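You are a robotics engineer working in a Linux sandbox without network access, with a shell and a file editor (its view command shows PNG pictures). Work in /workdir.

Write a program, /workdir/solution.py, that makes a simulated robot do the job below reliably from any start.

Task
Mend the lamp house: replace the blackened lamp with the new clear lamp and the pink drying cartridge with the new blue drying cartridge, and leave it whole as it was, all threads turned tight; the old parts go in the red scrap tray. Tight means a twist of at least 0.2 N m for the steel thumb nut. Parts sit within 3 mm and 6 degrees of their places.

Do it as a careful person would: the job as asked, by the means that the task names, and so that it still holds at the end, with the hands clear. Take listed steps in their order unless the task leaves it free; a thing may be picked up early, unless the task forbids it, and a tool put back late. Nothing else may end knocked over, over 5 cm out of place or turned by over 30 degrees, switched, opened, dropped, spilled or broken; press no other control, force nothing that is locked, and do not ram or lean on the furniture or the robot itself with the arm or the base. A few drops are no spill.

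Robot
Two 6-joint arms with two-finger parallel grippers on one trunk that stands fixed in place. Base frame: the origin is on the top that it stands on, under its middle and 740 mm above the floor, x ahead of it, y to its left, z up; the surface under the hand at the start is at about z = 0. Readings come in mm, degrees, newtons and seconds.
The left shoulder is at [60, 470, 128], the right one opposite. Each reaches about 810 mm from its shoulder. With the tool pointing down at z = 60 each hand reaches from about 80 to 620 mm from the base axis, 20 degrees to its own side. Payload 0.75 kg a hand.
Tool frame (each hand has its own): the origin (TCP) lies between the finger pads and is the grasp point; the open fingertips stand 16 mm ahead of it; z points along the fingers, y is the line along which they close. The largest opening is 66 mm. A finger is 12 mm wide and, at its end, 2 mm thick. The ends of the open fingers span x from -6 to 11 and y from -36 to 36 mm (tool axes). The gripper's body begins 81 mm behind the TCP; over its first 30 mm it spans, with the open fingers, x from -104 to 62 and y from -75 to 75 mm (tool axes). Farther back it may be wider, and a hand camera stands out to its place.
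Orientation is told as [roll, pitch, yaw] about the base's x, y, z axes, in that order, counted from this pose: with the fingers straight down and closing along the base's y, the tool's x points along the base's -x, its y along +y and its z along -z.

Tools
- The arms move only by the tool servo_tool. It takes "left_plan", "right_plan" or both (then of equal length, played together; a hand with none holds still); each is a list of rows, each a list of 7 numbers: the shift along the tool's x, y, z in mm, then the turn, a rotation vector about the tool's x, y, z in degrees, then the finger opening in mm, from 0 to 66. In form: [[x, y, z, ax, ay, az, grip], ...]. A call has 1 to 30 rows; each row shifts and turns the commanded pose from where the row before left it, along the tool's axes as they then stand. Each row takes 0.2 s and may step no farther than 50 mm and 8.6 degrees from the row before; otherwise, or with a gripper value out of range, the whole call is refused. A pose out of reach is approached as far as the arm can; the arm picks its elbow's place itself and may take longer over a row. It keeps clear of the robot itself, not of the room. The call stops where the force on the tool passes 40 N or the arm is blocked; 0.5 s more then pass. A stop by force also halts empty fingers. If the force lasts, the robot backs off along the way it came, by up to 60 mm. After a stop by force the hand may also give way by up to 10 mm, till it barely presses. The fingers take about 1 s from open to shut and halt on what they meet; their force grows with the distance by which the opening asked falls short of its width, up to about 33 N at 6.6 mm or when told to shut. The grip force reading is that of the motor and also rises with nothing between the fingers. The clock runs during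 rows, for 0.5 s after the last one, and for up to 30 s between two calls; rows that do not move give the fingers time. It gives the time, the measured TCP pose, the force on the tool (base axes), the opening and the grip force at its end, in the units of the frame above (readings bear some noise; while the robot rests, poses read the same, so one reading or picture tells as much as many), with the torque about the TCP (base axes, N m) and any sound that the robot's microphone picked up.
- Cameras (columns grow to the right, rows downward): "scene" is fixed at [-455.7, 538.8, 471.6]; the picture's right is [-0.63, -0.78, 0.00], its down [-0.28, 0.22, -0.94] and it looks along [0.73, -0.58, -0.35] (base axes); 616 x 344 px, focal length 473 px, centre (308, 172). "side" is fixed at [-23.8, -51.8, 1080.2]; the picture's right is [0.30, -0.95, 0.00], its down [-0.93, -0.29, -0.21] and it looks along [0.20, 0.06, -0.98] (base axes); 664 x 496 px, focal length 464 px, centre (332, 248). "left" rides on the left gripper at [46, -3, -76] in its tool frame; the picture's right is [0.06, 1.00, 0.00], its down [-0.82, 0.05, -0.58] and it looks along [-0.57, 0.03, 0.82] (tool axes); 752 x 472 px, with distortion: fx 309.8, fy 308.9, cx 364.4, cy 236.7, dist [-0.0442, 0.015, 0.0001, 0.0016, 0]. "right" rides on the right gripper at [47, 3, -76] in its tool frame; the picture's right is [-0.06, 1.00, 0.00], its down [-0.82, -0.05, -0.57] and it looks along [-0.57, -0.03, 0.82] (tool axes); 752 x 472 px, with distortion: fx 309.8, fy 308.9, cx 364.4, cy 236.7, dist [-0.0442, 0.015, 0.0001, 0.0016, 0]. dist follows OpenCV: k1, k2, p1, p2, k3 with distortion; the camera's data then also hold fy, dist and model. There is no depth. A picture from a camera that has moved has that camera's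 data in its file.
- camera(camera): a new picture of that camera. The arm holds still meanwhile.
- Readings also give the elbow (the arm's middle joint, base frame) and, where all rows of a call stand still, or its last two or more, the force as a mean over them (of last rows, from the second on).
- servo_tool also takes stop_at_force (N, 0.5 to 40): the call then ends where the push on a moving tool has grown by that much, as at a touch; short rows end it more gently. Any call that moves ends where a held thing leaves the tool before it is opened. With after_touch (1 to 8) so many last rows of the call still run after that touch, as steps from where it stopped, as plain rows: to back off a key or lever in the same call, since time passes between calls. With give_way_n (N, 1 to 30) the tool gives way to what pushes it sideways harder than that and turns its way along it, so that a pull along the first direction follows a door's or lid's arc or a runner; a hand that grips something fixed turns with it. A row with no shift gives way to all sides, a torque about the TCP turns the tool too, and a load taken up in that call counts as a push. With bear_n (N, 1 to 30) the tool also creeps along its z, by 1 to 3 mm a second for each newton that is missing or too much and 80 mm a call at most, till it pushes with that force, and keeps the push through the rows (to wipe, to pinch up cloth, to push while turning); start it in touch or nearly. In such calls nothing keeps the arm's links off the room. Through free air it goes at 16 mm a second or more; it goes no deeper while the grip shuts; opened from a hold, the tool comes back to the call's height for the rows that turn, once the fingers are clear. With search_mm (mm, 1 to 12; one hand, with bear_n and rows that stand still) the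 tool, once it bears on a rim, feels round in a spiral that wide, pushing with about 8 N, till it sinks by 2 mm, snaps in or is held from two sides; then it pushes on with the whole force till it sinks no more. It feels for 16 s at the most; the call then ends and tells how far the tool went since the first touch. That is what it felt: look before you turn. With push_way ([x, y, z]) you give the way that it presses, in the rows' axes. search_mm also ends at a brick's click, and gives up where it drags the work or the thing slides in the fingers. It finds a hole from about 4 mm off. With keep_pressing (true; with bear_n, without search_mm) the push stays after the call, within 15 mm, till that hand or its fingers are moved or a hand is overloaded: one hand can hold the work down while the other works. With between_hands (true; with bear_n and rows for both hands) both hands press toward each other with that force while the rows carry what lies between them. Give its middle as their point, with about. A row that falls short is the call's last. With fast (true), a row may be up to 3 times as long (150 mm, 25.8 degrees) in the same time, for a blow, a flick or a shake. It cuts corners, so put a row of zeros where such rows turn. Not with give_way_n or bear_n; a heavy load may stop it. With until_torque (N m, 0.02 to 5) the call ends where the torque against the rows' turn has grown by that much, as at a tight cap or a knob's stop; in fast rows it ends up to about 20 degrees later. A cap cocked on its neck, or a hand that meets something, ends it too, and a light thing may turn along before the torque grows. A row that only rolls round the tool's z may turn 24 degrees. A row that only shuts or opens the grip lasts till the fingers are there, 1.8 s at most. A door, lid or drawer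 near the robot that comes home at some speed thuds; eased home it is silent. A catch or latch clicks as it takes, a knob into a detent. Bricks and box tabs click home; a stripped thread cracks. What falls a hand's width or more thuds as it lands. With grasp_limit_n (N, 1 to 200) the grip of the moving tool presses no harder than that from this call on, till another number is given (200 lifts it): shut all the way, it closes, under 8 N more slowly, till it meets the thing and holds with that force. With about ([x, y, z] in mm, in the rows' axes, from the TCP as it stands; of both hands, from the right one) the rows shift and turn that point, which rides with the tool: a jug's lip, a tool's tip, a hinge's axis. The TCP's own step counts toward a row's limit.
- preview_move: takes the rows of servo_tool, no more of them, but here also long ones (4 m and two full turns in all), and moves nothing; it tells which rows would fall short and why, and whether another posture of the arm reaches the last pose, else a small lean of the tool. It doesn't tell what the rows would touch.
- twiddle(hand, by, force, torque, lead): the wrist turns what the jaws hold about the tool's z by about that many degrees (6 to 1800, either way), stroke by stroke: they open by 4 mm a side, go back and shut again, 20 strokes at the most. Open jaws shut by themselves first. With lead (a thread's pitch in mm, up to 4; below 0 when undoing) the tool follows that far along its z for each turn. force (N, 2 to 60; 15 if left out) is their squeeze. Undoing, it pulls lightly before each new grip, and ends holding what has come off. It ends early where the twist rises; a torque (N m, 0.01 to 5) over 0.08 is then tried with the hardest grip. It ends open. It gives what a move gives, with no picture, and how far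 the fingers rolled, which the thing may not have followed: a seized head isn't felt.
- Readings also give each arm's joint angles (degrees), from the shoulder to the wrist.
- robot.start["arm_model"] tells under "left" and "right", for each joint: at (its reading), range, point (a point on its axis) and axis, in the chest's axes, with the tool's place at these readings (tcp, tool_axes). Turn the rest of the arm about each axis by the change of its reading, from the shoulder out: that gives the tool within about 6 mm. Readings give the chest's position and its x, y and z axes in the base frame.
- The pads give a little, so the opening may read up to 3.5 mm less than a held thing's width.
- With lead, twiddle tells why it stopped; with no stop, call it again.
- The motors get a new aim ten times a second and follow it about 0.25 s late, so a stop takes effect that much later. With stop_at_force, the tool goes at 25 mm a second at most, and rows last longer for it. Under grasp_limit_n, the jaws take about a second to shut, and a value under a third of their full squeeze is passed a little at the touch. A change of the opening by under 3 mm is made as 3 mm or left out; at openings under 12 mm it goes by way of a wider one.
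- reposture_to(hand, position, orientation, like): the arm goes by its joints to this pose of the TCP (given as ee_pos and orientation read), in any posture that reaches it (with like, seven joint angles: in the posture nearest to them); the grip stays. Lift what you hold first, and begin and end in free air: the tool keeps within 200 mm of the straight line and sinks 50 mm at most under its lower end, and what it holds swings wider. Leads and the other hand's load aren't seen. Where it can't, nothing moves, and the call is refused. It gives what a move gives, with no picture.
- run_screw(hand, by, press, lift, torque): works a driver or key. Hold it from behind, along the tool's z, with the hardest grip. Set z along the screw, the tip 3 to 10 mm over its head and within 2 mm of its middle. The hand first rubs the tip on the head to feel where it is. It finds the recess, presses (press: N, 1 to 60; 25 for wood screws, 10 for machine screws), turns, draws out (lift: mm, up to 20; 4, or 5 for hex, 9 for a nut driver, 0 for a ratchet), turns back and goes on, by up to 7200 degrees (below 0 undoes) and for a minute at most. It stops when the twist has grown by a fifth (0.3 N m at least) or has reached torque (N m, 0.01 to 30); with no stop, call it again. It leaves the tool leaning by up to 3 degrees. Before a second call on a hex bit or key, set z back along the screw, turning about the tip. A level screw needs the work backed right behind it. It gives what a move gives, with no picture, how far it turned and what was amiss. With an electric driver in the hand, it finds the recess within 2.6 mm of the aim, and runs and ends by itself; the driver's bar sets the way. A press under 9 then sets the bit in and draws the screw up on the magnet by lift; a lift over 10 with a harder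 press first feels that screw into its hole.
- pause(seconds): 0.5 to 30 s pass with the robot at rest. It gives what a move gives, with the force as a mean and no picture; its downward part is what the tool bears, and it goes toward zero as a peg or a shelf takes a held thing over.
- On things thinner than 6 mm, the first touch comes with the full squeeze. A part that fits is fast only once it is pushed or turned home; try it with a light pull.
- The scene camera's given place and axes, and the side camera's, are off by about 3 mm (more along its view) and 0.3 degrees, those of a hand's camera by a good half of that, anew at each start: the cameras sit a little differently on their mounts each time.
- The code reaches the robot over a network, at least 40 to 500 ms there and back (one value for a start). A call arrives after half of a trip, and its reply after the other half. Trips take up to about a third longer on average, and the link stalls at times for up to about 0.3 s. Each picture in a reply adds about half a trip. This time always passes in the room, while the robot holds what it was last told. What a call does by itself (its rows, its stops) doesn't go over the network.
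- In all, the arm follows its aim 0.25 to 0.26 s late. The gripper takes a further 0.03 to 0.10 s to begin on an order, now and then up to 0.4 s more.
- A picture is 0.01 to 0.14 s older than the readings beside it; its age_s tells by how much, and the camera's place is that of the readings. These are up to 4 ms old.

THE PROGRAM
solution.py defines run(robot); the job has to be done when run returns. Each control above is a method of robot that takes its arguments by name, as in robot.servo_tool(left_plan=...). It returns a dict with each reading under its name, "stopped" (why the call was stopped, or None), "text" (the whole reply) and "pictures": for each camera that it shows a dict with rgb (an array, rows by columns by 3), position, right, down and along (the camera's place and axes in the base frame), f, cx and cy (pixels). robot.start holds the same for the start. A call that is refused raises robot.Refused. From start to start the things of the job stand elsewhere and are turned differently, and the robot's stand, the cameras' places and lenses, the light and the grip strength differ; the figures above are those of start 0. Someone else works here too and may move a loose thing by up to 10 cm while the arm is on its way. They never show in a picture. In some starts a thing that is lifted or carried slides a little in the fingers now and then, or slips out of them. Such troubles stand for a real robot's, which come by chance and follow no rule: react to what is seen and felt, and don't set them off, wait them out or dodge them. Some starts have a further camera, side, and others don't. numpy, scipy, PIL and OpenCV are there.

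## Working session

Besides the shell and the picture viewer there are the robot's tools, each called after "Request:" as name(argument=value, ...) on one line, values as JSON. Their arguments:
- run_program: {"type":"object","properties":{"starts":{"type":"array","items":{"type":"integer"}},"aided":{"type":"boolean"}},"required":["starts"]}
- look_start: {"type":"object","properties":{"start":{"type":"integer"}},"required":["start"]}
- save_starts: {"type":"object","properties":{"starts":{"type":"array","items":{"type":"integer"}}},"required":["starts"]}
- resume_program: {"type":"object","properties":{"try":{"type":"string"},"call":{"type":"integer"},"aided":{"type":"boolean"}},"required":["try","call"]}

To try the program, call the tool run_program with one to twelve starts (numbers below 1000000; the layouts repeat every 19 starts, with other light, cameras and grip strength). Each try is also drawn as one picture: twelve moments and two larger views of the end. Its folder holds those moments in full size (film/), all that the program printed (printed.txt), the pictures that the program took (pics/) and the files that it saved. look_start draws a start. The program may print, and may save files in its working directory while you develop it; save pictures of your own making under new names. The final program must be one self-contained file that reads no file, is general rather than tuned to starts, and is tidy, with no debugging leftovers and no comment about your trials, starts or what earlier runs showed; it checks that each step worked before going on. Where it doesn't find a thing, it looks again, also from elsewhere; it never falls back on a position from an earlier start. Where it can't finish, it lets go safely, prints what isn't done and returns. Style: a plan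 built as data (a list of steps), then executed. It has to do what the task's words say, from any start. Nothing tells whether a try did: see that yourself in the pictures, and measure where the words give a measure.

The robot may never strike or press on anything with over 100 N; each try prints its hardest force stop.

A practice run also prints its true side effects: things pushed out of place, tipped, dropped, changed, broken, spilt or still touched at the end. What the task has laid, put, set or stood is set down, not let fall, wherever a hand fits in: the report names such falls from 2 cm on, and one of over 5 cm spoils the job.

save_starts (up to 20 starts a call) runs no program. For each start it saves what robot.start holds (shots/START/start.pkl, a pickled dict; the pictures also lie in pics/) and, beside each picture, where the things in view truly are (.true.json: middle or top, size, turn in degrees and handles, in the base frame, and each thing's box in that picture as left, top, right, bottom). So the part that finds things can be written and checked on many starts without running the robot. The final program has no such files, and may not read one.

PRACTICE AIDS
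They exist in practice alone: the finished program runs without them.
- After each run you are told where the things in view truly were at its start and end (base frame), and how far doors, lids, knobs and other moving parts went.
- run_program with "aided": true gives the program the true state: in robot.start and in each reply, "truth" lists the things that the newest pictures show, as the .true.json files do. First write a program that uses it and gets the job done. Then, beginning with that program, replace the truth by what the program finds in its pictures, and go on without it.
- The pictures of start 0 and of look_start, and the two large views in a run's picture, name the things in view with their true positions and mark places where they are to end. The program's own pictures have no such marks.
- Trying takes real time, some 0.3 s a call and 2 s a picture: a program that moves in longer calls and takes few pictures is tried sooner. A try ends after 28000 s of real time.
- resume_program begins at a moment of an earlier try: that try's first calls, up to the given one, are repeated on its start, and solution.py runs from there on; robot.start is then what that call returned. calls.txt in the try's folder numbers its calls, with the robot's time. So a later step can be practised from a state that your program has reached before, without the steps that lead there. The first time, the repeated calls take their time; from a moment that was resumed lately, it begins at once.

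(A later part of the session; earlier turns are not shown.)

```bash
cd /workdir && cat src/a_geom.py src/b_vision.py
```

```text
from functools import cached_property, lru_cache
from itertools import product

import cv2
import numpy as np
from scipy.optimize import least_squares
from scipy.spatial import ConvexHull
from scipy.spatial.transform import Rotation

DOWN = np.diag([-1.0, 1.0, -1.0])
X, Y, Z = np.eye(3)


def unit(v):
    v = np.asarray(v, float)
    return v / (np.linalg.norm(v, axis=-1, keepdims=True) + 1e-12)


def turn(vector):
    """Rotation matrix of a rotation vector in degrees."""
    return cv2.Rodrigues(np.radians(np.asarray(vector, float)))[0]


def turn_of(R):
    return Rotation.from_matrix(R).as_rotvec(degrees=True)


def pose(p=(0, 0, 0), R=np.eye(3)):
    T = np.eye(4)
    T[:3, :3], T[:3, 3] = R, p
    return T


def flat(x, y, yaw=0.0, z=0.0):
    return pose((x, y, z), turn(Z * yaw))


def inv(T):
    return pose(-T[:3, :3].T @ T[:3, 3], T[:3, :3].T)


def carry(T, points):
    return np.asarray(points, float) @ T[:3, :3].T + T[:3, 3]


def shifted(T, by):
    return pose(T[:3, 3] + np.asarray(by, float), T[:3, :3])


def heading(v):
    return float(np.degrees(np.arctan2(v[1], v[0])))


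def wrap(angle):
    return (angle + 180.0) % 360.0 - 180.0


def angle_between(a, b):
    return float(np.degrees(np.arccos(np.clip(unit(a) @ unit(b), -1, 1))))


def swing(a, b):
    """The least rotation that takes the direction a to b."""
    return turn(unit(np.cross(a, b)) * angle_between(a, b))


def gap(A, B):
    """Distance in mm and angle in degrees between two poses."""
    return (float(np.linalg.norm(A[:3, 3] - B[:3, 3])),
            float(np.linalg.norm(turn_of(A[:3, :3].T @ B[:3, :3]))))


def between(A, B, t):
    R = A[:3, :3] @ turn(t * turn_of(A[:3, :3].T @ B[:3, :3]))
    return pose(A[:3, 3] + t * (B[:3, 3] - A[:3, 3]), R)


def squared(R):
    u, _, v = np.linalg.svd(R)
    return u @ v


# ------------------------------------------------------------------ pictures and edge models

# The ways in which the colour may change across an edge, from outside to inside, as weights on red, green, blue.
LIGHT, DARK, COOL = (0.33, 0.34, 0.33), (-0.33, -0.34, -0.33), (-1.6, 0.0, 1.6)
TONES = {"light": [LIGHT], "dark": [DARK], "green": [(-1.0, 1.5, -0.5)], "cool": [COOL], "blue": [(-1.0, -0.3, 1.0)],
         "red": [(1.0, -1.0, -0.3)], "pink": [(1.0, -1.0, -0.3), (-0.7, 0.3, 0.9)], "brass": [(1.0, 0.3, -1.3)],
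         "any": [LIGHT, DARK], "neutral": [LIGHT, DARK, COOL]}
TONE_NAMES = list(TONES)
TONE_WEIGHTS = np.array([(ways * 3)[:3] for ways in TONES.values()], np.float32)
FAR = 90.0

# Bounds on the logarithms of red over green, blue over red, and green, less those of the table.
COLOURS = {"table": ((-0.06, -0.08, -0.75), (0.06, 0.065, 0.3)), "pale": ((-0.14, 0.075, -0.35), (0.03, 0.34, 2)),
           "white": ((-0.14, 0.09, 0.08), (0.03, 0.34, 2)), "grey": ((-0.14, 0.06, -0.75), (0.04, 0.34, 0.7)),
           "dark": ((-0.2, -0.05, -9), (0.2, 0.42, -0.5)), "blue": ((-0.6, 0.38, -9), (0.0, 9, 1)),
           "green": ((-9, -9, -9), (-0.3, 0.75, 1)), "red": ((0.45, -9, -9), (9, -0.25, 1)),
           "dim": ((-0.14, 0.075, -9), (0.03, 0.4, -0.05)),
           "brass": ((0.03, -9, -1.2), (0.45, -0.17, 1)), "pink": ((0.12, -0.35, -1), (0.5, 0.12, 1))}


class View:
    """A picture with its lens and its camera's pose."""

    def __init__(self, picture):
        self.rgb = np.ascontiguousarray(picture["rgb"][..., :3])
        self.h, self.w = self.rgb.shape[:2]
        self.f = np.array([picture["f"], picture.get("fy") or picture["f"]], float)
        self.c = np.array([picture["cx"], picture["cy"]], float) - 0.5
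        dist = picture.get("dist")
        self.dist = np.zeros(5) if dist is None else np.asarray(dist, float)
        axes = np.array([picture["right"], picture["down"], picture["along"]], float).T
        self.T = pose(picture["position"], squared(axes))
        self.smooth = cv2.GaussianBlur(self.rgb.astype(np.float32), (0, 0), 0.7)
        self.hidden = np.zeros((self.h, self.w), np.uint8)
        self.blockers = []

    @property
    def eye(self):
        return self.T[:3, 3]

    def project(self, points):
        q = (np.asarray(points, float) - self.eye) @ self.T[:3, :3]
        depth = np.maximum(q[..., 2], 1e-3)
        x, y = np.clip(q[..., 0] / depth, -3, 3), np.clip(q[..., 1] / depth, -3, 3)
        k1, k2, p1, p2, k3 = self.dist
        r2 = x * x + y * y
        radial = 1 + r2 * (k1 + r2 * (k2 + r2 * k3))
        bent = np.stack([x * radial + 2 * p1 * x * y + p2 * (r2 + 2 * x * x),
                         y * radial + p1 * (r2 + 2 * y * y) + 2 * p2 * x * y], -1)
        return bent * self.f + self.c

    def rays(self, pixels):
        K = np.array([[self.f[0], 0, self.c[0]], [0, self.f[1], self.c[1]], [0, 0, 1]])
        xy = cv2.undistortPoints(np.asarray(pixels, float).reshape(-1, 1, 2), K, self.dist)[:, 0]
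        return unit(np.c_[xy, np.ones(len(xy))] @ self.T[:3, :3].T)

    def on_level(self, pixels, z):
        rays = self.rays(pixels)
        return self.eye + rays * ((z - self.eye[2]) / np.minimum(rays[:, 2], -1e-3))[:, None]

    def shows(self, pixels, margin=2):
        u, v = pixels[..., 0], pixels[..., 1]
        inside = (u >= margin) & (v >= margin) & (u < self.w - 1 - margin) & (v < self.h - 1 - margin)
        col, row = np.clip(u, 0, self.w - 1).astype(int), np.clip(v, 0, self.h - 1).astype(int)
        return inside & (self.hidden[row, col] == 0)

    def sees(self, points):
        """Which points are in the picture, with none of the known bodies in front of them."""
        seen = self.shows(self.project(points))
        for shape, T in self.blockers:
            if seen.any():
                back = inv(T)
                seen[seen] = ~shape.covers(carry(back, points[seen]), carry(back, self.eye))
        return seen

    def colours(self, pixels):
        pixels = np.asarray(pixels, np.float32)
        grid = pixels.reshape(-1, pixels.shape[-2], 2) if pixels.ndim > 2 else pixels[None]
        found = cv2.remap(self.smooth, grid[..., 0], grid[..., 1], cv2.INTER_LINEAR,
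                          borderMode=cv2.BORDER_REPLICATE)
        return found.reshape(pixels.shape[:-1] + (3,))

    def outline(self, points):
        """Mask of the convex outline of some points."""
        mask = np.zeros((self.h, self.w), np.uint8)
        hull = cv2.convexHull(np.round(self.project(points)).astype(np.int32))
        return cv2.fillConvexPoly(mask, hull, 1)

    def hide(self, points, grow=3):
        self.hidden |= cv2.dilate(self.outline(points), np.ones((2 * grow + 1,) * 2, np.uint8))

    @cached_property
    def classes(self):
        """For each named colour, how well each pixel has it, judged against the colour of the table."""
        r, g, b = np.log(self.smooth + 4).transpose(2, 0, 1)
        tint = np.stack([r - g, b - r, g], -1)
        pixels = np.mgrid[0:self.w:7, 0:self.h:7].reshape(2, -1).T
        near = (np.abs(self.on_level(pixels, 0)[:, :2]) < 550).all(1)
        u, w, light = (some := tint[pixels[:, 1], pixels[:, 0]]).T
        some = some[near & (np.abs(u) < 0.2) & (w > -0.38) & (light > 4.5)]
        if len(some):
            alike = (np.abs(some[::6, None] - some) < (0.02, 0.03, 0.12)).all(-1).sum(1)
            tint = tint - some[::6][np.argmax(alike * np.exp(-some[::6, 1] / 0.08))]
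        maps = {name: np.clip((np.minimum(tint - low, high - tint) / (0.04, 0.04, 0.15)).min(-1) + 0.5, 0, 1)
                for name, (low, high) in COLOURS.items()}
        return dict(maps, ground=np.maximum(maps["table"], maps["red"]))


class Shape:
    """The edges of a thing in its own frame, and the solids that may hide them."""

    KINDS = ("fixed", "rims", "rods", "boxes", "blocks", "drums", "glasses")

    def __init__(self, step=2.5):
        self.step = step
        for name in self.KINDS:
            setattr(self, name, [])

    def __add__(self, other):
        both = Shape(self.step)
        for name in self.KINDS:
            setattr(both, name, getattr(self, name) + getattr(other, name))
        return both

    def moved(self, by):
        x, y, z = by = np.asarray(by, float)
        new = Shape(self.step)
        new.fixed = [rows + np.r_[by, np.zeros(7)] for rows in self.fixed]
        new.rims = [(centre + by, *rest) for centre, *rest in self.rims]
        for name in ("rods", "drums", "glasses"):
            setattr(new, name, [(a + x, b + y, c + z, d + z, *rest) for a, b, c, d, *rest in getattr(self, name)])
        for name in ("boxes", "blocks"):
            setattr(new, name, [(low + by, high + by, *rest) for low, high, *rest in getattr(self, name)])
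        return new

    def distance(self, points):
        """How far points are from the solids, up to FAR; below 0 inside."""
        drums = self.drums + self.glasses
        bounds = np.array(self.blocks + [((x - r, y - r, z0), (x + r, y + r, z1)) for x, y, z0, z1, r in drums])
        near = ((points > bounds.min((0, 1)) - FAR) & (points < bounds.max((0, 1)) + FAR)).all(-1)
        p, result = points[near], np.full(points.shape[:-1], FAR)
        parts = [np.abs(p - (low + high) / 2) - (high - low) / 2 for low, high in self.blocks]
        parts += [np.c_[np.hypot(p[:, 0] - x, p[:, 1] - y) - r, np.abs(p[:, 2] - (z0 + z1) / 2) - (z1 - z0) / 2]
                  for x, y, z0, z1, r in drums]
        result[near] = np.min([np.linalg.norm(np.maximum(d, 0), axis=1) + np.minimum(d.max(1), 0) for d in parts], 0)
        return np.minimum(result, FAR)

    def _rows(self, points, along, out, tone):
        points = np.asarray(points, float)
        fill = np.ones((len(points), 1))
        return np.c_[points, fill * along, fill * out, fill * TONE_NAMES.index(tone)]

    def _line(self, a, b, out, tone):
        a, b = np.asarray(a, float), np.asarray(b, float)
        n = max(2, int(np.linalg.norm(b - a) / self.step))
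        return self._rows(a + np.outer((np.arange(n) + 0.5) / n, b - a), unit(b - a), np.asarray(out, float), tone)

    def line(self, a, b, out, tone):
        self.fixed.append(self._line(a, b, out, tone))
        return self

    def _spokes(self, radius):
        n = max(14, int(2 * np.pi * radius / self.step * 1.5))
        t = np.arange(n) * 2 * np.pi / n
        return np.c_[np.cos(t), np.sin(t), 0 * t]

    def ring(self, x, y, z, radius, tone):
        """The border of a level disc."""
        out = self._spokes(radius)
        self.fixed.append(self._rows((x, y, z) + radius * out, np.cross(Z, out), out, tone))
        return self

    def rim(self, x, y, z, radius, way, tone, band=False):
        """The outline of a cylinder's upper (way 1) or lower (-1) end; with band, a line round its flank."""
        self.rims.append((np.array([x, y, z], float), radius, way, tone, band))
        return self

    def rod(self, x, y, z0, z1, radius, tone=None, clear=False):
        """An upright cylinder; with a tone, its two flanks are edges; a clear one hides nothing."""
        if tone:
            self.rods.append((x, y, z0, z1, radius, tone))
        (self.glasses if clear else self.drums).append((x, y, z0, z1, radius))
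        return self

    def box(self, low, high, tone=None, fillet=0.0, solid=True):
        """A box; with a tone, its silhouette is an edge."""
        low, high = np.asarray(low, float), np.asarray(high, float)
        if tone:
            self.boxes.append((low, high, tone, fillet))
        if solid:
            self.blocks.append((low + 0.6 * fillet, high - 0.6 * fillet))
        return self

    def _silhouettes(self, eye):
        for centre, radius, way, tone, band in self.rims:
            spokes = self._spokes(radius)
            points = centre + radius * spokes
            sight = unit(eye - points)
            flank, end = (sight * spokes).sum(1), sight[:, 2] * way
            keep = flank > 0.15 if band else flank * end < 0
            out = Z * way + spokes * (0 if band else 1)
            yield self._rows(points[keep], np.cross(Z, spokes[keep]), out[keep], tone)
        for x, y, z0, z1, radius, tone in self.rods:
            away = np.array([eye[0] - x, eye[1] - y, 0.0])
            distance = np.linalg.norm(away)
            if distance > 1.2 * radius:
                for side in (-1, 1):
                    out = turn(Z * side * np.degrees(np.arccos(radius / distance))) @ away / distance
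                    yield self._line((x, y, z0) + radius * out, (x, y, z1) + radius * out, out, tone)
        for low, high, tone, fillet in self.boxes:
            middle, half = (low + high) / 2, (high - low) / 2
            for i, j, k in ((0, 1, 2), (1, 2, 0), (2, 0, 1)):
                for a, b in ((1, 1), (1, -1), (-1, 1), (-1, -1)):
                    na, nb, along = np.eye(3)[j] * a, np.eye(3)[k] * b, np.eye(3)[i]
                    centre = middle + na * (half[j] - fillet) + nb * (half[k] - fillet)
                    da, db = (eye - centre) @ na - fillet, (eye - centre) @ nb - fillet
                    if da * db < 0:
                        out = unit(na * abs(db) + nb * abs(da))
                        reach = along * (half[i] - fillet - 1)
                        yield self._line(centre + fillet * out - reach, centre + fillet * out + reach, out, tone)

    def covers(self, points, eye):
        way = eye - points
        start = points + unit(way) * 1.2
        way = np.where(np.abs(way) < 1e-6, 1e-6, way)
        covered = np.zeros(len(points), bool)
        for low, high in self.blocks:
            a, b = (low + 0.25 - start) / way, (high - 0.25 - start) / way
            covered |= np.maximum(np.minimum(a, b).max(1), 0) < np.minimum(np.maximum(a, b).min(1), 1)
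        for x, y, z0, z1, radius in self.drums:
            off = start[:, :2] - (x, y)
            a, b = (way[:, :2] ** 2).sum(1), (off * way[:, :2]).sum(1)
            root = np.sqrt(np.maximum(b * b - a * ((off ** 2).sum(1) - (radius - 0.25) ** 2), 0))
            s, t = (z0 + 0.25 - start[:, 2]) / way[:, 2], (z1 - 0.25 - start[:, 2]) / way[:, 2]
            enter = np.maximum(np.maximum((-b - root) / a, np.minimum(s, t)), 0)
            covered |= enter < np.minimum(np.minimum((-b + root) / a, np.maximum(s, t)), 1)
        return covered

    def edges(self, view, T):
        """Edge points that the view should show: own coordinates, pixels, outward normals, tones."""
        eye = carry(inv(T), view.eye)
        rows = np.vstack(self.fixed + list(self._silhouettes(eye)) + [np.zeros((0, 10))])
        rows = rows[~self.covers(rows[:, :3], eye)]
        at = view.project(carry(T, rows[:, :3]))
        along = view.project(carry(T, rows[:, :3] + 0.2 * rows[:, 3:6])) - at
        out = view.project(carry(T, rows[:, :3] + 0.2 * rows[:, 6:9])) - at
        normal = unit(along) @ [[0, 1], [-1, 0]]
        normal *= np.where((normal * out).sum(1) < 0, -1, 1)[:, None]
        keep = view.sees(carry(T, rows[:, :3])) & (np.linalg.norm(rows[:, :3] - eye, axis=1) > 40)
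        return rows[keep, :3], at[keep], normal[keep], rows[keep, 9].astype(int)


def edge_strength(view, at, normal, tones, offsets):
    """Contrast of the expected kind, at offsets along each edge's normal."""
    spots = at[:, None] + normal[:, None] * np.asarray(offsets, float)[None, :, None]
    inner, outer = view.colours(spots - normal[:, None]), view.colours(spots + normal[:, None])
    return np.einsum("nkc,nwc->nkw", inner - outer, TONE_WEIGHTS[tones]).max(2) * view.shows(spots, 1)


def nearest_edges(view, at, normal, tones, reach):
    """Offset along the normal to the best edge in reach, and that edge's strength."""
    offsets = np.arange(-reach - 0.5, reach + 0.75, 0.5)
    strength = edge_strength(view, at, normal, tones, offsets)
    left, mid, right = strength[:, :-2], strength[:, 1:-1], strength[:, 2:]
    peaks = np.where((mid >= left) & (mid > right), np.maximum(mid, 0), 0)
    best = np.argmax(np.sqrt(peaks) * np.exp(-0.5 * (offsets[1:-1] / reach) ** 2), 1)
    each = np.arange(len(at))
    a, b, c = left[each, best], mid[each, best], right[each, best]
    fine = np.clip(0.25 * (a - c) / np.minimum(a - 2 * b + c, -1e-6), -0.25, 0.25)
    return offsets[1:-1][best] + fine, peaks[each, best]


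def nudged(T, step):
    return T @ pose(step[:3], turn(step[3:]))


class Fit:
    """A pose, the share of its edges that the pictures bear out, their number, and how far it is from the guess."""

    def __init__(self, T, share=0.0, count=0, doubt=None, surprise=0.0):
        self.T, self.share, self.count, self.doubt, self.surprise = T, share, count, doubt, surprise


def fit_shape(views, shape, guess, sigma, reaches=(6, 4, 3, 2, 2), start=None):
    """Pull a shape onto the pictures' edges; sigma is the doubt about the guess in its own axes."""
    T = guess if start is None else start
    prior = np.diag(1 / np.square(np.asarray(sigma, float)))
    fit = Fit(T)
    for reach in reaches:
        found = []
        for view in views:
            points, at, normal, tones = shape.edges(view, T)
            if len(points):
                offset, strength = nearest_edges(view, at, normal, tones, reach)
                found.append((view, points, at + normal * offset[:, None], normal, strength))
        if not found:
            return Fit(T)
        strength = np.concatenate([f[4] for f in found])
        trust = np.clip((strength - 4) / 16, 0, 1)

        def misses(S):
            return np.concatenate([((v.project(carry(S, p)) - goal) * n).sum(1) for v, p, goal, n, _ in found])

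        miss = misses(T)
        slopes = np.stack([(misses(nudged(T, 0.01 * e)) - miss) / 0.01 for e in np.eye(6)], 1)
        off = inv(guess) @ T
        off = np.r_[off[:3, 3], turn_of(off[:3, :3])]
        step = np.zeros(6)
        for scale in reach * np.array([0.8, 0.5, 0.35, 0.3]):
            weight = trust / (1 + ((miss + slopes @ step) / scale) ** 2) ** 2 / (0.8 * reach)
            normal_matrix = slopes.T @ (slopes * weight[:, None]) + prior
            step = -np.linalg.solve(normal_matrix, slopes.T @ (weight * miss) + prior @ off)
        T = nudged(T, step)
        good = (np.abs(miss + slopes @ step) < 1.2) & (strength > 7)
        fit = Fit(T, float(good.mean()), int(good.sum()), np.linalg.inv(normal_matrix), (off + step) @ prior @ (off + step))
    return fit


def best_shifts(view, shape, T, reach, count=3):
    """The shifts in the picture, up to reach pixels, under which the shape's edges match best."""
    points, at, normal, tones = shape.edges(view, T)
    size = 2 * reach + 1
    score = np.zeros((size, size), np.float32)
    soft = cv2.GaussianBlur(view.smooth, (0, 0), 1.2)
    slopes = [np.pad(cv2.Sobel(soft, cv2.CV_32F, *d) * (view.hidden == 0)[..., None] / 4, [(reach,) * 2] * 2 + [(0, 0)])
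              for d in ((1, 0), (0, 1))]
    for (u, v), n, tone in zip(np.round(at).astype(int), normal.astype(np.float32), tones):
        du, dv = (s[v:v + size, u:u + size] @ TONE_WEIGHTS[tone, :len(TONES[TONE_NAMES[tone]])].T for s in slopes)
        score += np.clip((-(du * n[0] + dv * n[1]) - np.abs(du * n[1] - dv * n[0])).max(2), 0, 14)
    shifts = []
    for _ in range(count):
        v, u = np.unravel_index(np.argmax(score), score.shape)
        shifts.append(np.array([u - reach, v - reach], float))
        cv2.circle(score, (int(u), int(v)), 6, -1, -1)
    return carry(T, points.mean(0) if len(points) else np.zeros(3)), shifts


def best_fit(view, shape, guess, sigma, starts):
    fits = [fit_shape([view], shape, guess, sigma, (9, 7, 5, 4, 3, 2, 2), start) for start in starts]
    return max(fits, key=lambda fit: fit.count * fit.share / (1 + fit.surprise / 40))


def seek_shape(view, shape, guess, sigma, reach, level=False):
    """Fit a shape that may lie up to reach pixels from where it is expected."""
    middle, shifts = best_shifts(view, shape, guess, reach)
    at = view.project(middle)
    slopes = (view.project(middle + np.array([X, Y])) - at).T
    starts = [guess]
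    for shift in shifts:
        if level:
            starts.append(shifted(guess, np.r_[np.linalg.solve(slopes.T @ slopes + 0.1 * np.eye(2), slopes.T @ shift), 0]))
        else:
            starts.append(pose(view.eye, swing(*view.rays([at, at + shift]))) @ pose(-view.eye) @ guess)
    return best_fit(view, shape, guess, sigma, starts)


class Patches:
    """Coloured spots on a thing and on the table round it, for finding it anywhere in a picture."""

    UNKNOWN = 0.4

    def __init__(self):
        self.groups = {}

    def add(self, group, points, normals):
        """A group is named by its colour, and by a further word if that colour has several."""
        rows = np.c_[points, np.broadcast_to(unit(normals), np.shape(points))]
        self.groups[group] = np.vstack([self.groups.get(group, np.zeros((0, 6))), rows])
        return self

    def face(self, group, xs, ys, zs, normal):
        return self.add(group, np.array(list(product(xs, ys, zs)), float), normal)

    def barrel(self, group, radius, zs):
        for angle in range(0, 360, 45):
            out = turn(Z * angle)[0]
            self.add(group, [0.8 * radius * out + Z * z for z in zs], out)
        return self

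    def disc(self, group, radius, z, way=1, x=0.0):
        return self.add(group, [(x, 0, z) + radius * turn(Z * angle)[0] for angle in range(0, 360, 72)], Z * way)

    def resting(self, rest):
        new = Patches()
        for group, rows in self.groups.items():
            new.add(group, carry(rest, rows[:, :3]), rows[:, 3:] @ rest[:3, :3].T)
        return new

    def surround(self, group, outline, margin):
        """Add spots of the ground round an outline."""
        low, high = outline.min(0), outline.max(0)
        xs, ys = (np.linspace(low[i], high[i], 7)[1::2] for i in (0, 1))
        for way, edge in ((-1, low - margin), (1, high + margin)):
            self.face(group, xs, edge[1:2], [0], Y * way * high[2] + Z * margin)
            self.face(group, edge[:1], ys, [0], X * way * high[2] + Z * margin)
        return self

    def evidence(self, view, places, careful):
        """How strongly a picture speaks for the thing being at each of the places (x, y, yaw)."""
        cos, sin = np.cos(np.radians(places[:, 2:])), np.sin(np.radians(places[:, 2:]))

        def turned(v):
            return np.stack([cos * v[:, 0] - sin * v[:, 1], sin * v[:, 0] + cos * v[:, 1], 0 * cos + v[:, 2]], -1)

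        total = np.zeros(len(places))
        for group, rows in self.groups.items():
            points = turned(rows[:, :3]) + places[:, None] * (1, 1, 0)
            facing = np.clip((turned(rows[:, 3:]) * unit(view.eye - points)).sum(-1) - 0.1, 0, 0.4)
            at = view.project(points)
            seen = view.sees(points) if careful else view.shows(at)
            col, row = np.clip(np.round(at), 0, (view.w - 1, view.h - 1)).astype(int).transpose(2, 0, 1)
            match = np.where(seen, view.classes[group.split()[0]][row, col], self.UNKNOWN)
            mean = ((match * facing).sum(1) + 0.02 * self.UNKNOWN) / (facing.sum(1) + 0.02)
            total += np.log((mean + 0.06) / (self.UNKNOWN + 0.06))
        return total / len(self.groups)

    def search(self, views, cell, yaws, allowed):
        """The best place (x, y, yaw) and the evidence for it; the first group's colour gives the seeds."""
        def rate(places, careful):
            return sum(np.maximum(self.evidence(view, places, careful), -0.25) for view in views)

        group, rows = next(iter(self.groups.items()))
        anchors = rows[np.linspace(0, len(rows) - 1, 3).astype(int), :3]
        seeds = [np.zeros((0, 3))]
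        for view, anchor in product(views, anchors):
            pixels = np.argwhere((view.classes[group.split()[0]] > 0.5) & (view.hidden == 0))[:, ::-1]
            if len(pixels):
                spots = view.on_level(pixels[::1 + len(pixels) // 8000], anchor[2])
                spots = np.unique(np.round(spots / (cell, cell, 0.1)), axis=0) * (cell, cell, 0.1)
                spots = spots[view.sees(spots) & (np.abs(spots) < 800).all(1)]
                seeds += [(spots - turn(Z * yaw) @ anchor) * (1, 1, 0) + Z * yaw for yaw in yaws]
        seeds = np.unique(np.round(np.vstack(seeds) / (cell, cell, 1)), axis=0) * (cell, cell, 1)
        seeds = seeds[allowed(seeds[:, :2])]
        if not len(seeds):
            return None, 0.0
        scores = np.concatenate([rate(chunk, False) for chunk in np.array_split(seeds, 1 + len(seeds) // 4000)])
        places = seeds[np.argsort(-scores)[:300]]
        random, spread = np.random.default_rng(0), np.array([cell, cell, yaws[1] - yaws[0]]) * 0.6
        for shrink in (1.0, 0.7, 0.45, 0.25):
            places = places[np.argsort(-rate(places, True))[:10]]
            places = np.vstack([places, (places + random.normal(size=(24, 1, 3)) * spread * shrink).reshape(-1, 3)])
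            places = places[allowed(places[:, :2])]
        scores = rate(places, True)
        return places[scores > scores.max() - 0.02][0], float(scores.max())
```

```bash
cd /workdir && cat src/c_kin.py src/d_things.py
```

```text
# ------------------------------------------------------------------ the arms

PAD = 3.0


def signed_angle(a, b, axis):
    def dot(u, v):
        return (u * v).sum(-1)
    return np.degrees(np.arctan2(dot(np.cross(a, b), axis), dot(a, b) - dot(a, axis) * dot(b, axis)))


class Kinematics:
    """Waist, shoulder, elbow and ball wrist, with sizes and ranges from the arm's model."""

    JOINTS = [0, 1, 3, 4, 5, 6]

    def __init__(self, model, chest):
        points = carry(chest, np.array(model["point"], float)[self.JOINTS])
        axes = np.array(model["axis"], float)[self.JOINTS] @ chest[:3, :3].T
        tool = chest @ pose(model["tcp"], squared(np.array(model["tool_axes"], float).T))
        self.shoulder, elbow, wrist = points[[1, 2, 4]]
        self.upper, self.fore = np.linalg.norm(elbow - self.shoulder), np.linalg.norm(wrist - elbow)
        self.hand = np.linalg.norm(tool[:3, 3] - wrist)
        pitch, fore = np.cross(Z, wrist - self.shoulder), wrist - elbow
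        ways = [Z, pitch, pitch, fore, np.cross(fore, tool[:3, 2]), tool[:3, 2]]
        signs = np.sign((axes * ways).sum(1))[:, None]
        travel = (np.array(model["range"], float) - np.array(model["at"], float)[:, None])[self.JOINTS]
        self.range = np.sort(self.solve(tool[None])[0].T + signs * travel, axis=1)

    def solve(self, T):
        """Joint angles, elbows and wrists for a stack of poses."""
        wrist = T[:, :3, 3] - self.hand * T[:, :3, 2]
        way = wrist - self.shoulder
        span = np.linalg.norm(way, axis=1)
        ahead = unit(way * [1, 1, 0])
        pitch = np.cross(Z, ahead)
        lift = np.arccos(np.clip((self.upper ** 2 + span ** 2 - self.fore ** 2) / (2 * self.upper * span), -1, 1))
        lean = (np.arccos(way[:, 2] / span) - lift)[:, None]
        upper = np.sin(lean) * ahead + np.cos(lean) * Z
        elbow = self.shoulder + self.upper * upper
        fore, tool_z = unit(wrist - elbow), T[:, :3, 2]
        hinge = unit(np.cross(fore, tool_z))
        angles = np.stack([np.degrees(np.arctan2(ahead[:, 1], ahead[:, 0])), np.degrees(lean[:, 0]),
                           signed_angle(upper, fore, pitch), signed_angle(pitch, hinge, fore),
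                           signed_angle(fore, tool_z, hinge), signed_angle(hinge, T[:, :3, 1], tool_z)], 1)
        return angles, elbow, wrist

    def angles(self, T):
        return self.solve(T[None])[0][0]

    def forward(self, q):
        R = turn(Z * q[0]) @ turn(Y * q[1])
        p = self.shoulder + self.upper * R[:, 2]
        R = R @ turn(Y * q[2])
        p = p + self.fore * R[:, 2]
        R = R @ turn(Z * q[3]) @ turn(Y * q[4]) @ turn(Z * q[5])
        return pose(p + self.hand * R[:, 2], R)

    def leg(self, qa, qb, pace=35.0):
        """Poses on the straight way between two postures, a row apart; the last joint never passes its ends."""
        a, b = (self.forward(np.r_[q[:5], 0]) for q in (qa, qb))
        distance, angle = gap(a, b)
        n = int(np.ceil(max(distance / pace, (angle + abs(qb[5] - qa[5])) / 8.0, 1e-6)))
        return [between(a, b, t) @ pose(R=turn(Z * (qa[5] + t * (qb[5] - qa[5])))) for t in (np.arange(n) + 1) / n]

    def bent(self, q, errors):
        """The true joint angles: the readings, plus their offsets, plus the sag under gravity."""
        fore = np.sin(np.radians(q[1] + q[2]))
        lever = np.sin(np.radians(q[1])) + fore
        return q + errors[:6] + np.array([0, errors[6] * lever, errors[7] * fore, 0, 0, 0])


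def finger_shape(width):
    """The outlines of both fingers in the tool's frame."""
    shape = Shape(1.0)
    for side in (-1, 1):
        def at(x, out, z):
            return x, side * (width / 2 + out), z
        shape.line(at(7.3, 0, 16.1), at(-0.5, 0, 16.1), (0, -side, 1), "dark")
        shape.line(at(-2.2, 0.15, 14.1), at(-15.9, 3.9, -23.9), (-1, -side, 0), "dark")
        shape.line(at(8.7, 3.1, 14.1), at(13.3, 13.0, -8.9), (1, 0, 1), "dark")
    return shape


def finger_hulls(width):
    """Convex bodies that cover each finger, in the tool's frame."""
    blade = [(8.3, 0, 16.1), (-1.5, 0, 16.1), (8.3, 2.3, 16.1), (19.5, 5, -40), (19.5, 26, -40),
             (-27, 7, -55), (-27, 30, -55)]
    root = [(21, 5, -32), (21, 40, -32), (21, 5, -62), (21, 40, -62), (-10, 7, -60), (-10, 40, -60)]
    return [(np.array(hull, float) + (0, width / 2, 0)) * (1, side, 1) for hull in (blade, root) for side in (-1, 1)]


def hand_spheres(width):
    """Centres and radii, with a margin, of spheres that cover the fingers and the hand."""
    rows = []
    for z in (15, 10, 4, -4, -14, -26, -40, -58, -74):
        back = min(16 - z, 56)
        inner, outer = 1 + 0.09 * back, 1.5 + (0.42 * back if z > -30 else 38)
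        rows += [(x, side * (width / 2 + y), z, 1 + 0.06 * back) for side in (-1, 1) for y in (inner, outer)
                 for x in (-1 - 0.36 * back, 3, 7.5 + 0.2 * back)]
    rows += [(x, y, -93, 19) for x in (-23, 0, 23) for y in np.linspace(-63, 63, 7)]
    rows += [(54, 0, -86, 19), (-84, 0, -122, 32), (-52, 0, -122, 32), (-95, 12, -111, 17), (-95, -12, -111, 17)]
    return np.array(rows + [(0, 0, z, 47) for z in (-130, -165, -200)], float)


class Hitch(Exception):
    """Something went otherwise than planned, and the step has to look again."""


class Arm:
    """One arm. Its poses are true ones: the readings corrected by the calibration."""

    FRICTION = np.array([0.2, 0.42, 0.28, 0.03, 0.05, 0.25])
    STIFFNESS = np.array([85, 190, 230, 43, 80, 20])

    def __init__(self, robot, side):
        start = robot.start
        self.robot, self.side = robot, side
        chest = pose(start["chest position"], np.array(start["chest axes"], float).T)
        self.kin = Kinematics(start["arm_model"][side], chest)
        self.errors, self.clicks = np.zeros(8), 0
        self.take(start)
        self.aim, self.grip = self.read, self.width
        self.told_mount = self.mount = inv(self.read) @ View(start["pictures"][side]).T
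        self.home = pose(self.kin.shoulder + (210, 0, 180), DOWN)

    def take(self, reply):
        R = Rotation.from_euler("xyz", reply[self.side + "_orientation"], degrees=True).as_matrix()
        self.read = pose(reply[self.side + "_ee_pos"], R @ DOWN)
        self.width = reply[self.side + "_gripper_width"]
        self.force = np.array(reply[self.side + "_force"], float)
        self.stopped, self.text = reply.get("stopped"), reply.get("text", "")
        self.clicks += any("heard" in line and ("click" in line or "snap" in line) for line in self.text.splitlines())

    @property
    def q(self):
        return self.kin.angles(self.read)

    @property
    def posture(self):
        return self.kin.bent(self.q, self.errors)

    @property
    def T(self):
        return self.kin.forward(self.posture)

    def readings_for(self, posture):
        return 2 * posture - self.kin.bent(posture, self.errors)

    def reach(self, poses):
        """Postures, elbows, wrists, and the degrees left to the nearest limit (below 0: out of reach)."""
        q, elbow, wrist = self.kin.solve(np.reshape(poses, (-1, 4, 4)))
        told = q - self.errors[:6]
        limits = np.minimum(told - self.kin.range[:, 0], self.kin.range[:, 1] - told).min(1) - 4
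        stretch = np.minimum(q[:, 2], told[:, 2]) - 13
        return q, elbow, wrist, np.minimum.reduce([limits, stretch, told[:, 4] - 14, 110 - np.abs(told[:, 3])])

    def spun(self, T, spin):
        """The pose T, rolled till the last joint stands at the given angle."""
        return T @ pose(R=turn(Z * (spin + self.errors[5] - self.kin.angles(T)[5])))

    def bodies(self):
        _, elbow, wrist, _ = self.reach(self.T)
        links = ((self.kin.shoulder, elbow[0], 45), (elbow[0], wrist[0], 42), (wrist[0], self.T[:3, 3], 55))
        return [(Shape().rod(0, 0, 0, np.linalg.norm(b - a), radius), pose(a, swing(Z, b - a))) for a, b, radius in links]

    def play(self, aims, **options):
        """Run through commanded poses, one row each."""
        for first in range(0, len(aims), 30):
            chain = [self.aim] + aims[first:first + 30]
            steps = [inv(a) @ b for a, b in zip(chain, chain[1:])]
            rows = [[float(v) for v in (*step[:3, 3], *turn_of(step[:3, :3]), self.grip)] for step in steps]
            try:
                self.take(self.robot.servo_tool(**{self.side + "_plan": rows}, **options))
            except self.robot.Refused as refusal:
                raise Hitch(f"a move was refused: {refusal}") from refusal
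            self.aim = chain[-1]
            if self.stopped or "bear_n" in options:
                self.aim = self.read
            if self.stopped:
                break

    def drive(self, goals, lean, pace, free=True, **options):
        """Go through joint readings, the last one overshot by lean to overcome the joints' friction."""
        aims = [self.aim]
        for q in goals[:-1] + [goals[-1] + lean]:
            aims += self.kin.leg(self.kin.angles(aims[-1]), q, pace)
        self.play(aims[1:] + aims[-1:] * 2, **options)
        if free:
            if self.stopped:
                raise Hitch(f"the {self.side} arm was stopped: {self.stopped}")
            aim = self.kin.angles(self.aim)
            aim += 0.75 * (self.q + lean - aim) * (np.abs(lean) > 0.9 * self.FRICTION)
            self.aim = self.kin.forward(np.clip(aim, self.q - 1.5 * self.FRICTION, self.q + 1.5 * self.FRICTION))

    def follow(self, postures, pace=30.0, **options):
        goals = [self.readings_for(q) for q in postures]
        way = goals[-1] - (goals[-2] if len(goals) > 1 else self.q)
        self.drive(goals, np.clip(way / 0.3, -1, 1) * self.FRICTION, pace, **options)

    def go(self, goal, pace=20.0, **options):
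        """Move straight to a true pose."""
        q, _, _, room = self.reach(goal)
        if room[0] < -4:
            raise Hitch(f"a pose is out of the {self.side} arm's reach")
        self.follow(q, pace, **options)

    def settle(self, goal, within=0.7, point=(0, 0, 0), height=1.5, pace=20.0, tries=8):
        """Bring a point of the tool to where it would be in the goal pose, in spite of the joints' friction."""
        self.go(goal, pace)
        target = self.readings_for(self.kin.angles(goal))
        for tried in range(tries):
            miss = carry(goal, point) - carry(self.T, point)
            slack = 1.0 if tried < tries / 2 else 1.4
            if np.hypot(*miss[:2]) < within * slack and abs(miss[2]) < height * slack and gap(goal, self.T)[1] < 1.2:
                return
            way = target - self.q
            move = np.abs(way) > 0.07 * np.array([1, 1, 1, 1.8, 1.8, 3])
            self.drive([np.where(move, target, self.kin.angles(self.aim))], np.sign(way) * self.FRICTION * move, pace)

    def jaws(self, width, force=200):
        self.grip = float(width)
        self.play([self.aim] * 4, grasp_limit_n=force)

    def roll(self, angle, rise=0.0, rest=1, pace=22, **options):
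        """Turn what lies between the middles of the pads about the tool's z, and tell how far the wrist went."""
        before, n = self.q[5], max(int(np.ceil(abs(angle) / pace)), 1)
        aims = [shifted(self.aim, Z * rise * t) @ pose(PAD * X, turn(Z * angle * t)) @ pose(-PAD * X) for t in (np.arange(n) + 1) / n]
        self.play(aims + aims[-1:] * rest, **options)
        return self.q[5] - before

    def push(self, goal, force, point=(0, 0, 0), pace=4.0):
        """Go to a pose against a force at a point of the tool. Each soft joint gets its share, so the push is straight."""
        q = self.readings_for(self.kin.angles(goal))
        moves = np.array([carry(self.kin.forward(q + e), point) - carry(self.kin.forward(q - e), point) for e in np.eye(6)])
        bend = np.degrees(moves @ force / 2000 / np.radians(1) / self.STIFFNESS)
        self.drive([q], bend + np.clip((bend + q - self.q) / 0.3, -1, 1) * self.FRICTION, pace, False)

    def relax(self):
        """Take the strain off a hand that bears on something: a stop at a touch makes its pose the commanded one."""
        self.play([shifted(self.aim, -Z * step) for step in (2, 4, 6, 8)], stop_at_force=1)

    def bear(self, way, force, rows=8, **options):
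        """Push along a direction of the base frame, creeping on for as long as the work yields."""
        self.play([self.aim] * rows, bear_n=force, push_way=[float(v) for v in self.read[:3, :3].T @ self.told(way)], **options)

    def told(self, way):
        """A true direction as the readings have it."""
        return unit(self.kin.forward(self.readings_for(self.kin.angles(shifted(self.T, way))))[:3, 3]
                    - self.kin.forward(self.readings_for(self.posture))[:3, 3])

    def look(self):
        """A picture from the hand, placed by the calibration, with the fingers masked."""
        view = View(self.robot.camera(camera=self.side)["pictures"][self.side])
        view.T = self.T @ self.mount
        for hull in finger_hulls(self.width):
            view.hide(carry(self.T, hull), 3)
        return view

    def find_fingers(self):
        """Learn how the camera sits on its mount from where it sees the fingers."""
        view = View(self.robot.camera(camera=self.side)["pictures"][self.side])
        view.T = self.told_mount
        fit = seek_shape(view, finger_shape(self.width), np.eye(4), (2, 2, 2, 0.05, 0.05, 0.05), 18)
        if fit.share > 0.8:
            self.mount = inv(fit.T) @ self.told_mount
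        return fit.share > 0.8


# ------------------------------------------------------------------ the things

HALF_TURN = flat(0, 0, 180)


class Thing:
    """Something that stands free, has fallen on another thing (perched), or is carried by the lamp house or a hand (host)."""

    GROUND, SPINS = "table", (0,)
    usual, sure, stands = 0, 0.5, True

    def __init__(self, name, shape, spots, low, high, rests=(np.eye(4),), cell=10, yaws=range(0, 180, 10)):
        self.name, self.shape, self.spots, self.rests, self.cell, self.yaws = name, shape, spots, rests, cell, yaws
        self.low, self.high = np.array(low, float), np.array(high, float)
        self.corners = np.array(list(product(*zip(low, high))), float)
        self.hull = np.array(list(product(*(np.linspace(a, b, 2 + int((b - a) / 28)) for a, b in zip(low, high)))))
        self.patches = [spots.resting(rest).surround(self.GROUND, carry(rest, self.corners), 1.2 * cell + 2) for rest in rests]
        self.host, self.local, self.floor, self.grasp = None, None, 0.0, None
        self.last, self.doubted, self.perched = pose(200 * X), False, False

    @property
    def T(self):
        return self.local if self.host is None else self.host.T @ self.local

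    @property
    def known(self):
        return self.local is not None and (not isinstance(self.host, Thing) or self.host.known)

    @property
    def middle(self):
        return carry(self.T, (self.low + self.high) / 2)

    @property
    def place(self):
        return self.T if self.known else self.last

    def put(self, local, host=None, perched=False):
        self.host, self.local, self.perched = host, local, perched

    def lose(self):
        self.last = self.T
        self.put(None)

    def face_like(self, T):
        """Of the two poses in which a thing looks the same, take the one that is nearer to T."""
        if self.yaws[-1] < 180 and self.T[:3, 0] @ T[:3, 0] < 0:
            self.local = self.local @ HALF_TURN

    def resting(self):
        """The number of the way in which it rests, and its place (x, y, yaw) on the table."""
        way = int(np.argmax([rest[2, :3] @ self.T[2, :3] for rest in self.rests]))
        level = self.T @ inv(self.rests[way])
        return way, np.r_[level[:2, 3], heading(level[:3, 0])]


class Grasp:
    """The tool's pose in a part's frame, the part's width there, and how far the jaws open for it."""

    AWKWARD = 3

    def __init__(self, T, width, play, cost=0.0):
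        self.T, self.width, self.opening, self.cost = T, width, width + play, cost


class Part(Thing):
    """A round part with its origin at its lower end, gripped from above, aslant or by its ends."""

    GROUND = "ground"
    SPINS = range(0, 360, 15)

    def __init__(self, name, shape, patches, length, width, widest, middle, sure=0.58):
        radius, self.stands = (width + widest) / 4, length < width
        lying = pose(Z * radius, turn(Y * 90) @ turn(Z * 180)) @ pose((0, 0, -length / 2))
        rests = (np.eye(4), lying, pose(Z * length, DOWN))
        super().__init__(name, shape, patches, (-widest / 2, -widest / 2, 0), (widest / 2, widest / 2, length),
                         rests, 5, range(0, 360, 20))
        self.usual, self.sure = int(not self.stands), sure
        self.grasps = [Grasp(pose((PAD, 0, length + 6), DOWN), width, 10)] if self.stands else []
        slants = {45: 0.5, 135: 0.5} if self.stands else {38: 0.2, 46: 0, 55: 0.3, 66: 0.6, 90: 0.6, 115: 3, 132: 3}
        for slant, roll, lean, along in product(slants, (0, 180), (0, -20, 20), (0, -10, 9)):
            sin, cos = np.sin(np.radians(slant)), abs(np.cos(np.radians(slant)))
            beyond = min(10, (radius - 2.5 - 5.5 * cos - (width / 2 + 4) * np.sin(np.radians(abs(lean)))) / sin)
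            beyond = (4 + (slant < 90)) * (not lean) if self.stands else beyond
            if beyond > 2 and (not along or (slant >= 66 and not self.stands)):
                held = pose(Z * (middle + along), turn(Z * lean) @ turn(Y * slant) @ DOWN @ turn(Z * roll))
                cost = slants[slant] + 0.7 * (roll == 0) + Grasp.AWKWARD * (bool(lean) + bool(along))
                self.grasps.append(Grasp(held @ pose((-3, 0, beyond - 16)), width, 9, cost))
        for roll, lean in product((90, -90), (0, -25, 25)):
            held = pose(Z * length / 2, turn(Z * lean) @ turn(Y * 90) @ DOWN @ turn(Z * roll))
            self.grasps.append(Grasp(held @ pose((-3, 0, min(radius - 4, 8) - 16)), length, 9, 4 + abs(lean) / 25))

    def resting(self):
        way = int(np.argmin([abs(rest[2, 2] - self.T[2, 2]) for rest in self.rests]))
        return way, np.r_[self.middle[:2], heading(self.T[:3, 2] if way == 1 else self.T[:3, 0] * self.rests[way][0, 0])]


class Hood(Thing):
    """It is carried by the faces of its handle; when it has toppled, it is stood up by the handle's ends."""

    grasps = [Grasp(flat(0, 0, yaw) @ pose((2, 0, 88), DOWN), 10, 16) for yaw in (0, 180)]
    grasps += [Grasp(pose(Z * 81, turn(X * slant) @ DOWN @ turn(Z * roll)) @ pose((-PAD, 0, -9)), 34, 14, 1 + abs(abs(slant) - 45) / 20)
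               for slant, roll in product((-60, -45, -25, 25, 45, 60), (-90, 90))]

    @staticmethod
    def tipped(sideways, endways=0):
        """Its pose on the table when it is tipped by these angles."""
        R = turn(Y * endways) @ turn(X * sideways)
        corners = np.array(list(product((-65, 65), (-29, 29), (-33, 33)))) @ R.T
        return pose(-Z * corners[:, 2].min(), R) @ pose(-33 * Z)


class House(Thing):
    grasps = [Grasp(flat(0, 0, yaw) @ pose(Z * 103, turn(Y * lean) @ DOWN) @ pose((-PAD, 0, -16)), 10, 16, abs(lean) / 20)
              for yaw, lean in product((0, 180), (0, -15, 15, -30, 30))]


STUDS = (-48.0, 48.0)
HOOD_SEAT, LAMP_SEAT, CARTRIDGE_SEAT = pose((0, 0, 30)), pose((-18, 0, 30.5)), pose((20.8, 0, 29.8))
NUT_SEATS = [pose((x, 0, 96)) for x in STUDS]
TRAY_FLOOR, TIGHT = 4.0, 0.21
SPUN = {spin: flat(0, 0, spin) for spin in Part.SPINS}
LEAFLET_REST = pose((0, -97, 1), turn(X * -28.4))


@lru_cache(maxsize=None)
def bare_house():
    """How the lamp house looks without its hood."""
    patches = Patches().face("grey", (-78, -39, 0, 39, 78), (-43, -25, 25, 43), [30], Z)
    return Thing("lamp house", Shape(), patches, (-85, -50, 0), (85, 50, 30)).patches


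def make_house():
    shape = Shape().box((-85, -50, 0), (85, 50, 30), "cool", 5).box((45, -60, 5), (70, -50, 25))
    shape.box((-70, 50, 5), (-45, 60, 25))
    x = LAMP_SEAT[0, 3]
    shape.rod(x, 0, 30, 41.5, 14.5).ring(x, 0, 41.5, 14.5, "light").ring(x, 0, 41.5, 8.3, "dark")
    x = CARTRIDGE_SEAT[0, 3]
    shape.rod(x, 0, 30, 43.5, 14, "dark").rim(x, 0, 43.5, 14, 1, "dark").rim(x, 0, 30, 14, -1, "dark")
    for x in STUDS:
        shape = shape + Shape(1.5).rod(x, 0, 30, 93, 4.8, "any").rod(x, 0, 93, 104, 3, "any").ring(x, 0, 105, 2.3, "any")
    patches = Patches().face("green", (-12, -4, 4, 12), [0], [117], Z)
    patches.face("dark top", (-26, 0, 26), (-21, 21), [96], Z).face("dark top", (-60, 60), (-24, 24), [96], Z)
    for way in (-1, 1):
        patches.face("green", (-10, 0, 10), [5 * way], [108], Y * way)
        patches.face("dark side", (-58, -40, 40, 58), [29 * way], (38, 62, 88), Y * way)
        patches.face("dark side", [65 * way], (-20, 0, 20), (38, 62, 88), X * way)
        patches.face("grey", (-78, -40, 0, 40, 78), [42 * way], [30], Z + Y * 3 * way)
        patches.face("grey", [77 * way], (-25, 0, 25), [30], Z + X * 3 * way)
    return House("lamp house", shape, patches, (-85, -50, 0), (85, 50, 96), cell=8)


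def make_hood():
    shape = Shape().box((-65, -29, 0), (65, 29, 66), "dark").box((-17, -5, 64), (17, 5, 90), "green", 2)
    patches = Patches().face("green", (-12, -4, 4, 12), [0], [87], Z)
    patches.face("dark", (-60, -26, 0, 26, 60), (-23, 23), [66], Z)
    for way in (-1, 1):
        shape.ring(48 * way, 0, 66, 3.5, "any")
        patches.face("dark", (-58, -40, 40, 58), [29 * way], (8, 32, 58), Y * way)
        patches.face("dark", [65 * way], (-20, 0, 20), (8, 32, 58), X * way)
        patches.face("green", (-10, 0, 10), [5 * way], [79], Y * way)
    return Hood("hood", shape, patches, (-65, -29, 0), (65, 29, 66), [Hood.tipped(angle) for angle in (0, 90, -90)], 8)


def make_nut(name):
    shape = Shape(1.5).rod(0, 0, 0, 4.5, 8).rod(0, 0, 4.5, 17, 12.65, "neutral").rim(0, 0, 4.5, 12.65, -1, "neutral")
    shape.ring(0, 0, 17, 12.6, "light").ring(0, 0, 17, 3.4, "dark")
    shape.ring(0, 0, 0, 8, "any").ring(0, 0, 0, 3.4, "dark")
    patches = Patches().disc("pale", 8, 17).disc("pale", 8, 0, -1).barrel("grey", 12.7, (5, 12))
    return Part(name, shape, patches, 17, 25.4, 25.4, 10)


def make_lamp(name, clear):
    shape = Shape(1.5).rod(0, 0, 1, 11.2, 7.85, "brass").rim(0, 0, 0.2, 7.2, -1, "brass")
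    shape.rod(0, 0, 11.2, 19.2, 14.8, "neutral").rim(0, 0, 11.2, 14.8, -1, "neutral").ring(0, 0, 19.2, 14.8, "any")
    tone = "neutral" if clear else "dark"
    shape.rod(0, 0, 19.2, 51, 14, tone, clear).rim(0, 0, 51, 14, 1, tone)
    shape.rod(0, 0, 51, 56, 9, None, clear).rim(0, 0, 56, 9, 1, tone)
    if clear:
        shape.rod(0, 0, 25, 45, 7.5, "any").ring(0, 0, 45, 7.5, "any")
    colour = "grey" if clear else "dark"
    patches = Patches().barrel("brass", 7.65, (2, 5, 8)).disc("brass", 4, 0, -1)
    patches.barrel(colour, 13.1, (24, 31, 38, 45, 51)).disc(colour, 6, 56)
    return Part(name, shape, patches, 56, 28, 30, 35)


def make_cartridge(name, tone):
    shape = Shape(1.5).rod(0, 0, 0, 6.3, 9.8, "light").rim(0, 0, 0.5, 9.3, -1, "light").rim(0, 0, 6.3, 9.8, -1, tone, True)
    shape.rod(0, 0, 6.3, 42, 8.8, tone).rod(0, 0, 42, 48, 10, tone).rim(0, 0, 48, 10, 1, tone)
    patches = Patches().barrel(tone, 9, (11, 20, 29, 38, 45)).disc(tone, 6, 48)
    patches.barrel("grey", 9.8, (1, 3)).disc("grey", 5, 0, -1)
    return Part(name, shape, patches, 48, 19.6, 20, 29, 0.45)


def make_holder():
    shape = Shape().box((-100.5, -24, 0), (100.5, 24, 19))
    for way in (-1, 1):
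        shape.line((-98, 24 * way, 19), (98, 24 * way, 19), Y * way, "light")
        shape.line((100.5 * way, -21, 19), (100.5 * way, 21, 19), X * way, "light")
    for x, radius in ((-77.7, 8.66), (-25.9, 10.65), (25.9, 8.66), (77.7, 10.65)):
        shape.ring(x, 0, 19, radius, "dark")
    patches = Patches().face("white", (-95, -52, 0, 52, 95), (-18, 0, 18), [19], Z)
    patches.face("dim", (-77.7, -25.9, 25.9, 77.7), (-2, 2), [19], Z)
    return Thing("holder", shape, patches, (-100.5, -24, 0), (100.5, 24, 19), cell=8)


def make_tray():
    shape = Shape().box((-84, -54, 0), (84, 54, 2)).box((-85, -55, 0), (85, 55, 30), "red", 1.5, solid=False)
    for way in (-1, 1):
        shape.box((-84, 53 * way - 1.5, 0), (84, 53 * way + 1.5, 29))
        shape.box((83 * way - 1.5, -54, 0), (83 * way + 1.5, 54, 29))
    patches = Patches().face("red", (-77, -40, 0, 40, 77), (-47, 0, 47), [28], Z)
    return Thing("tray", shape, patches, (-85, -55, 0), (85, 55, 30))


def make_leaflet():
    """The leaning board, in a frame with z up its face."""
    shape = Shape(6).box((-212, 0, 0), (212, 5, 302)).box((-170, 0, 0), (170, 90, 210)).box((-170, 0, 0), (170, 170, 110))
    for way in (-1, 1):
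        shape.line((210 * way, 0, 0), (210 * way, 0, 300), X * way, "any")
        shape.line((-210, 0, 150 + 150 * way), (210, 0, 150 + 150 * way), Z * way, "cool" if way < 0 else "any")
    patches = Patches().face("dark", (-45, -20, 0), [0], [88], -Y).face("dark", (85, 125, 165), [0], (55, 85), -Y)
    patches.face("dark", [160], [0], [215], -Y)
    patches.face("pale", (-190, -130, -70, 35, 120, 190), [0], [8], -Y).face("pale", (-170, -80, 20), [0], [240], -Y)
    patches.face("pale", (-198, 200), [0], (60, 110, 160, 230), -Y).face("pale", (-80, 30), [0], [130], -Y)
    return Thing("leaflet", shape, patches, (-210, 0, 0), (210, 0, 30), (LEAFLET_REST,), 18, range(0, 360, 8))


def robot_bodies():
    """The mast between the arms and the feet of the arms."""
    feet = Shape().rod(0, 0, 0, 45, 50).box((-34, -32, 0), (36, 32, 88))
    for y in (-470, 470):
        feet.rod(60, y, 0, 20, 108).rod(60, y, 0, 150, 70).box((-155, y - 50, 0), (0, y + 50, 60))
    return [(feet, np.eye(4)), (Shape().rod(0, 0, 0, 900, 26), pose((3, 0, 71), turn(Y * -18)))]
```

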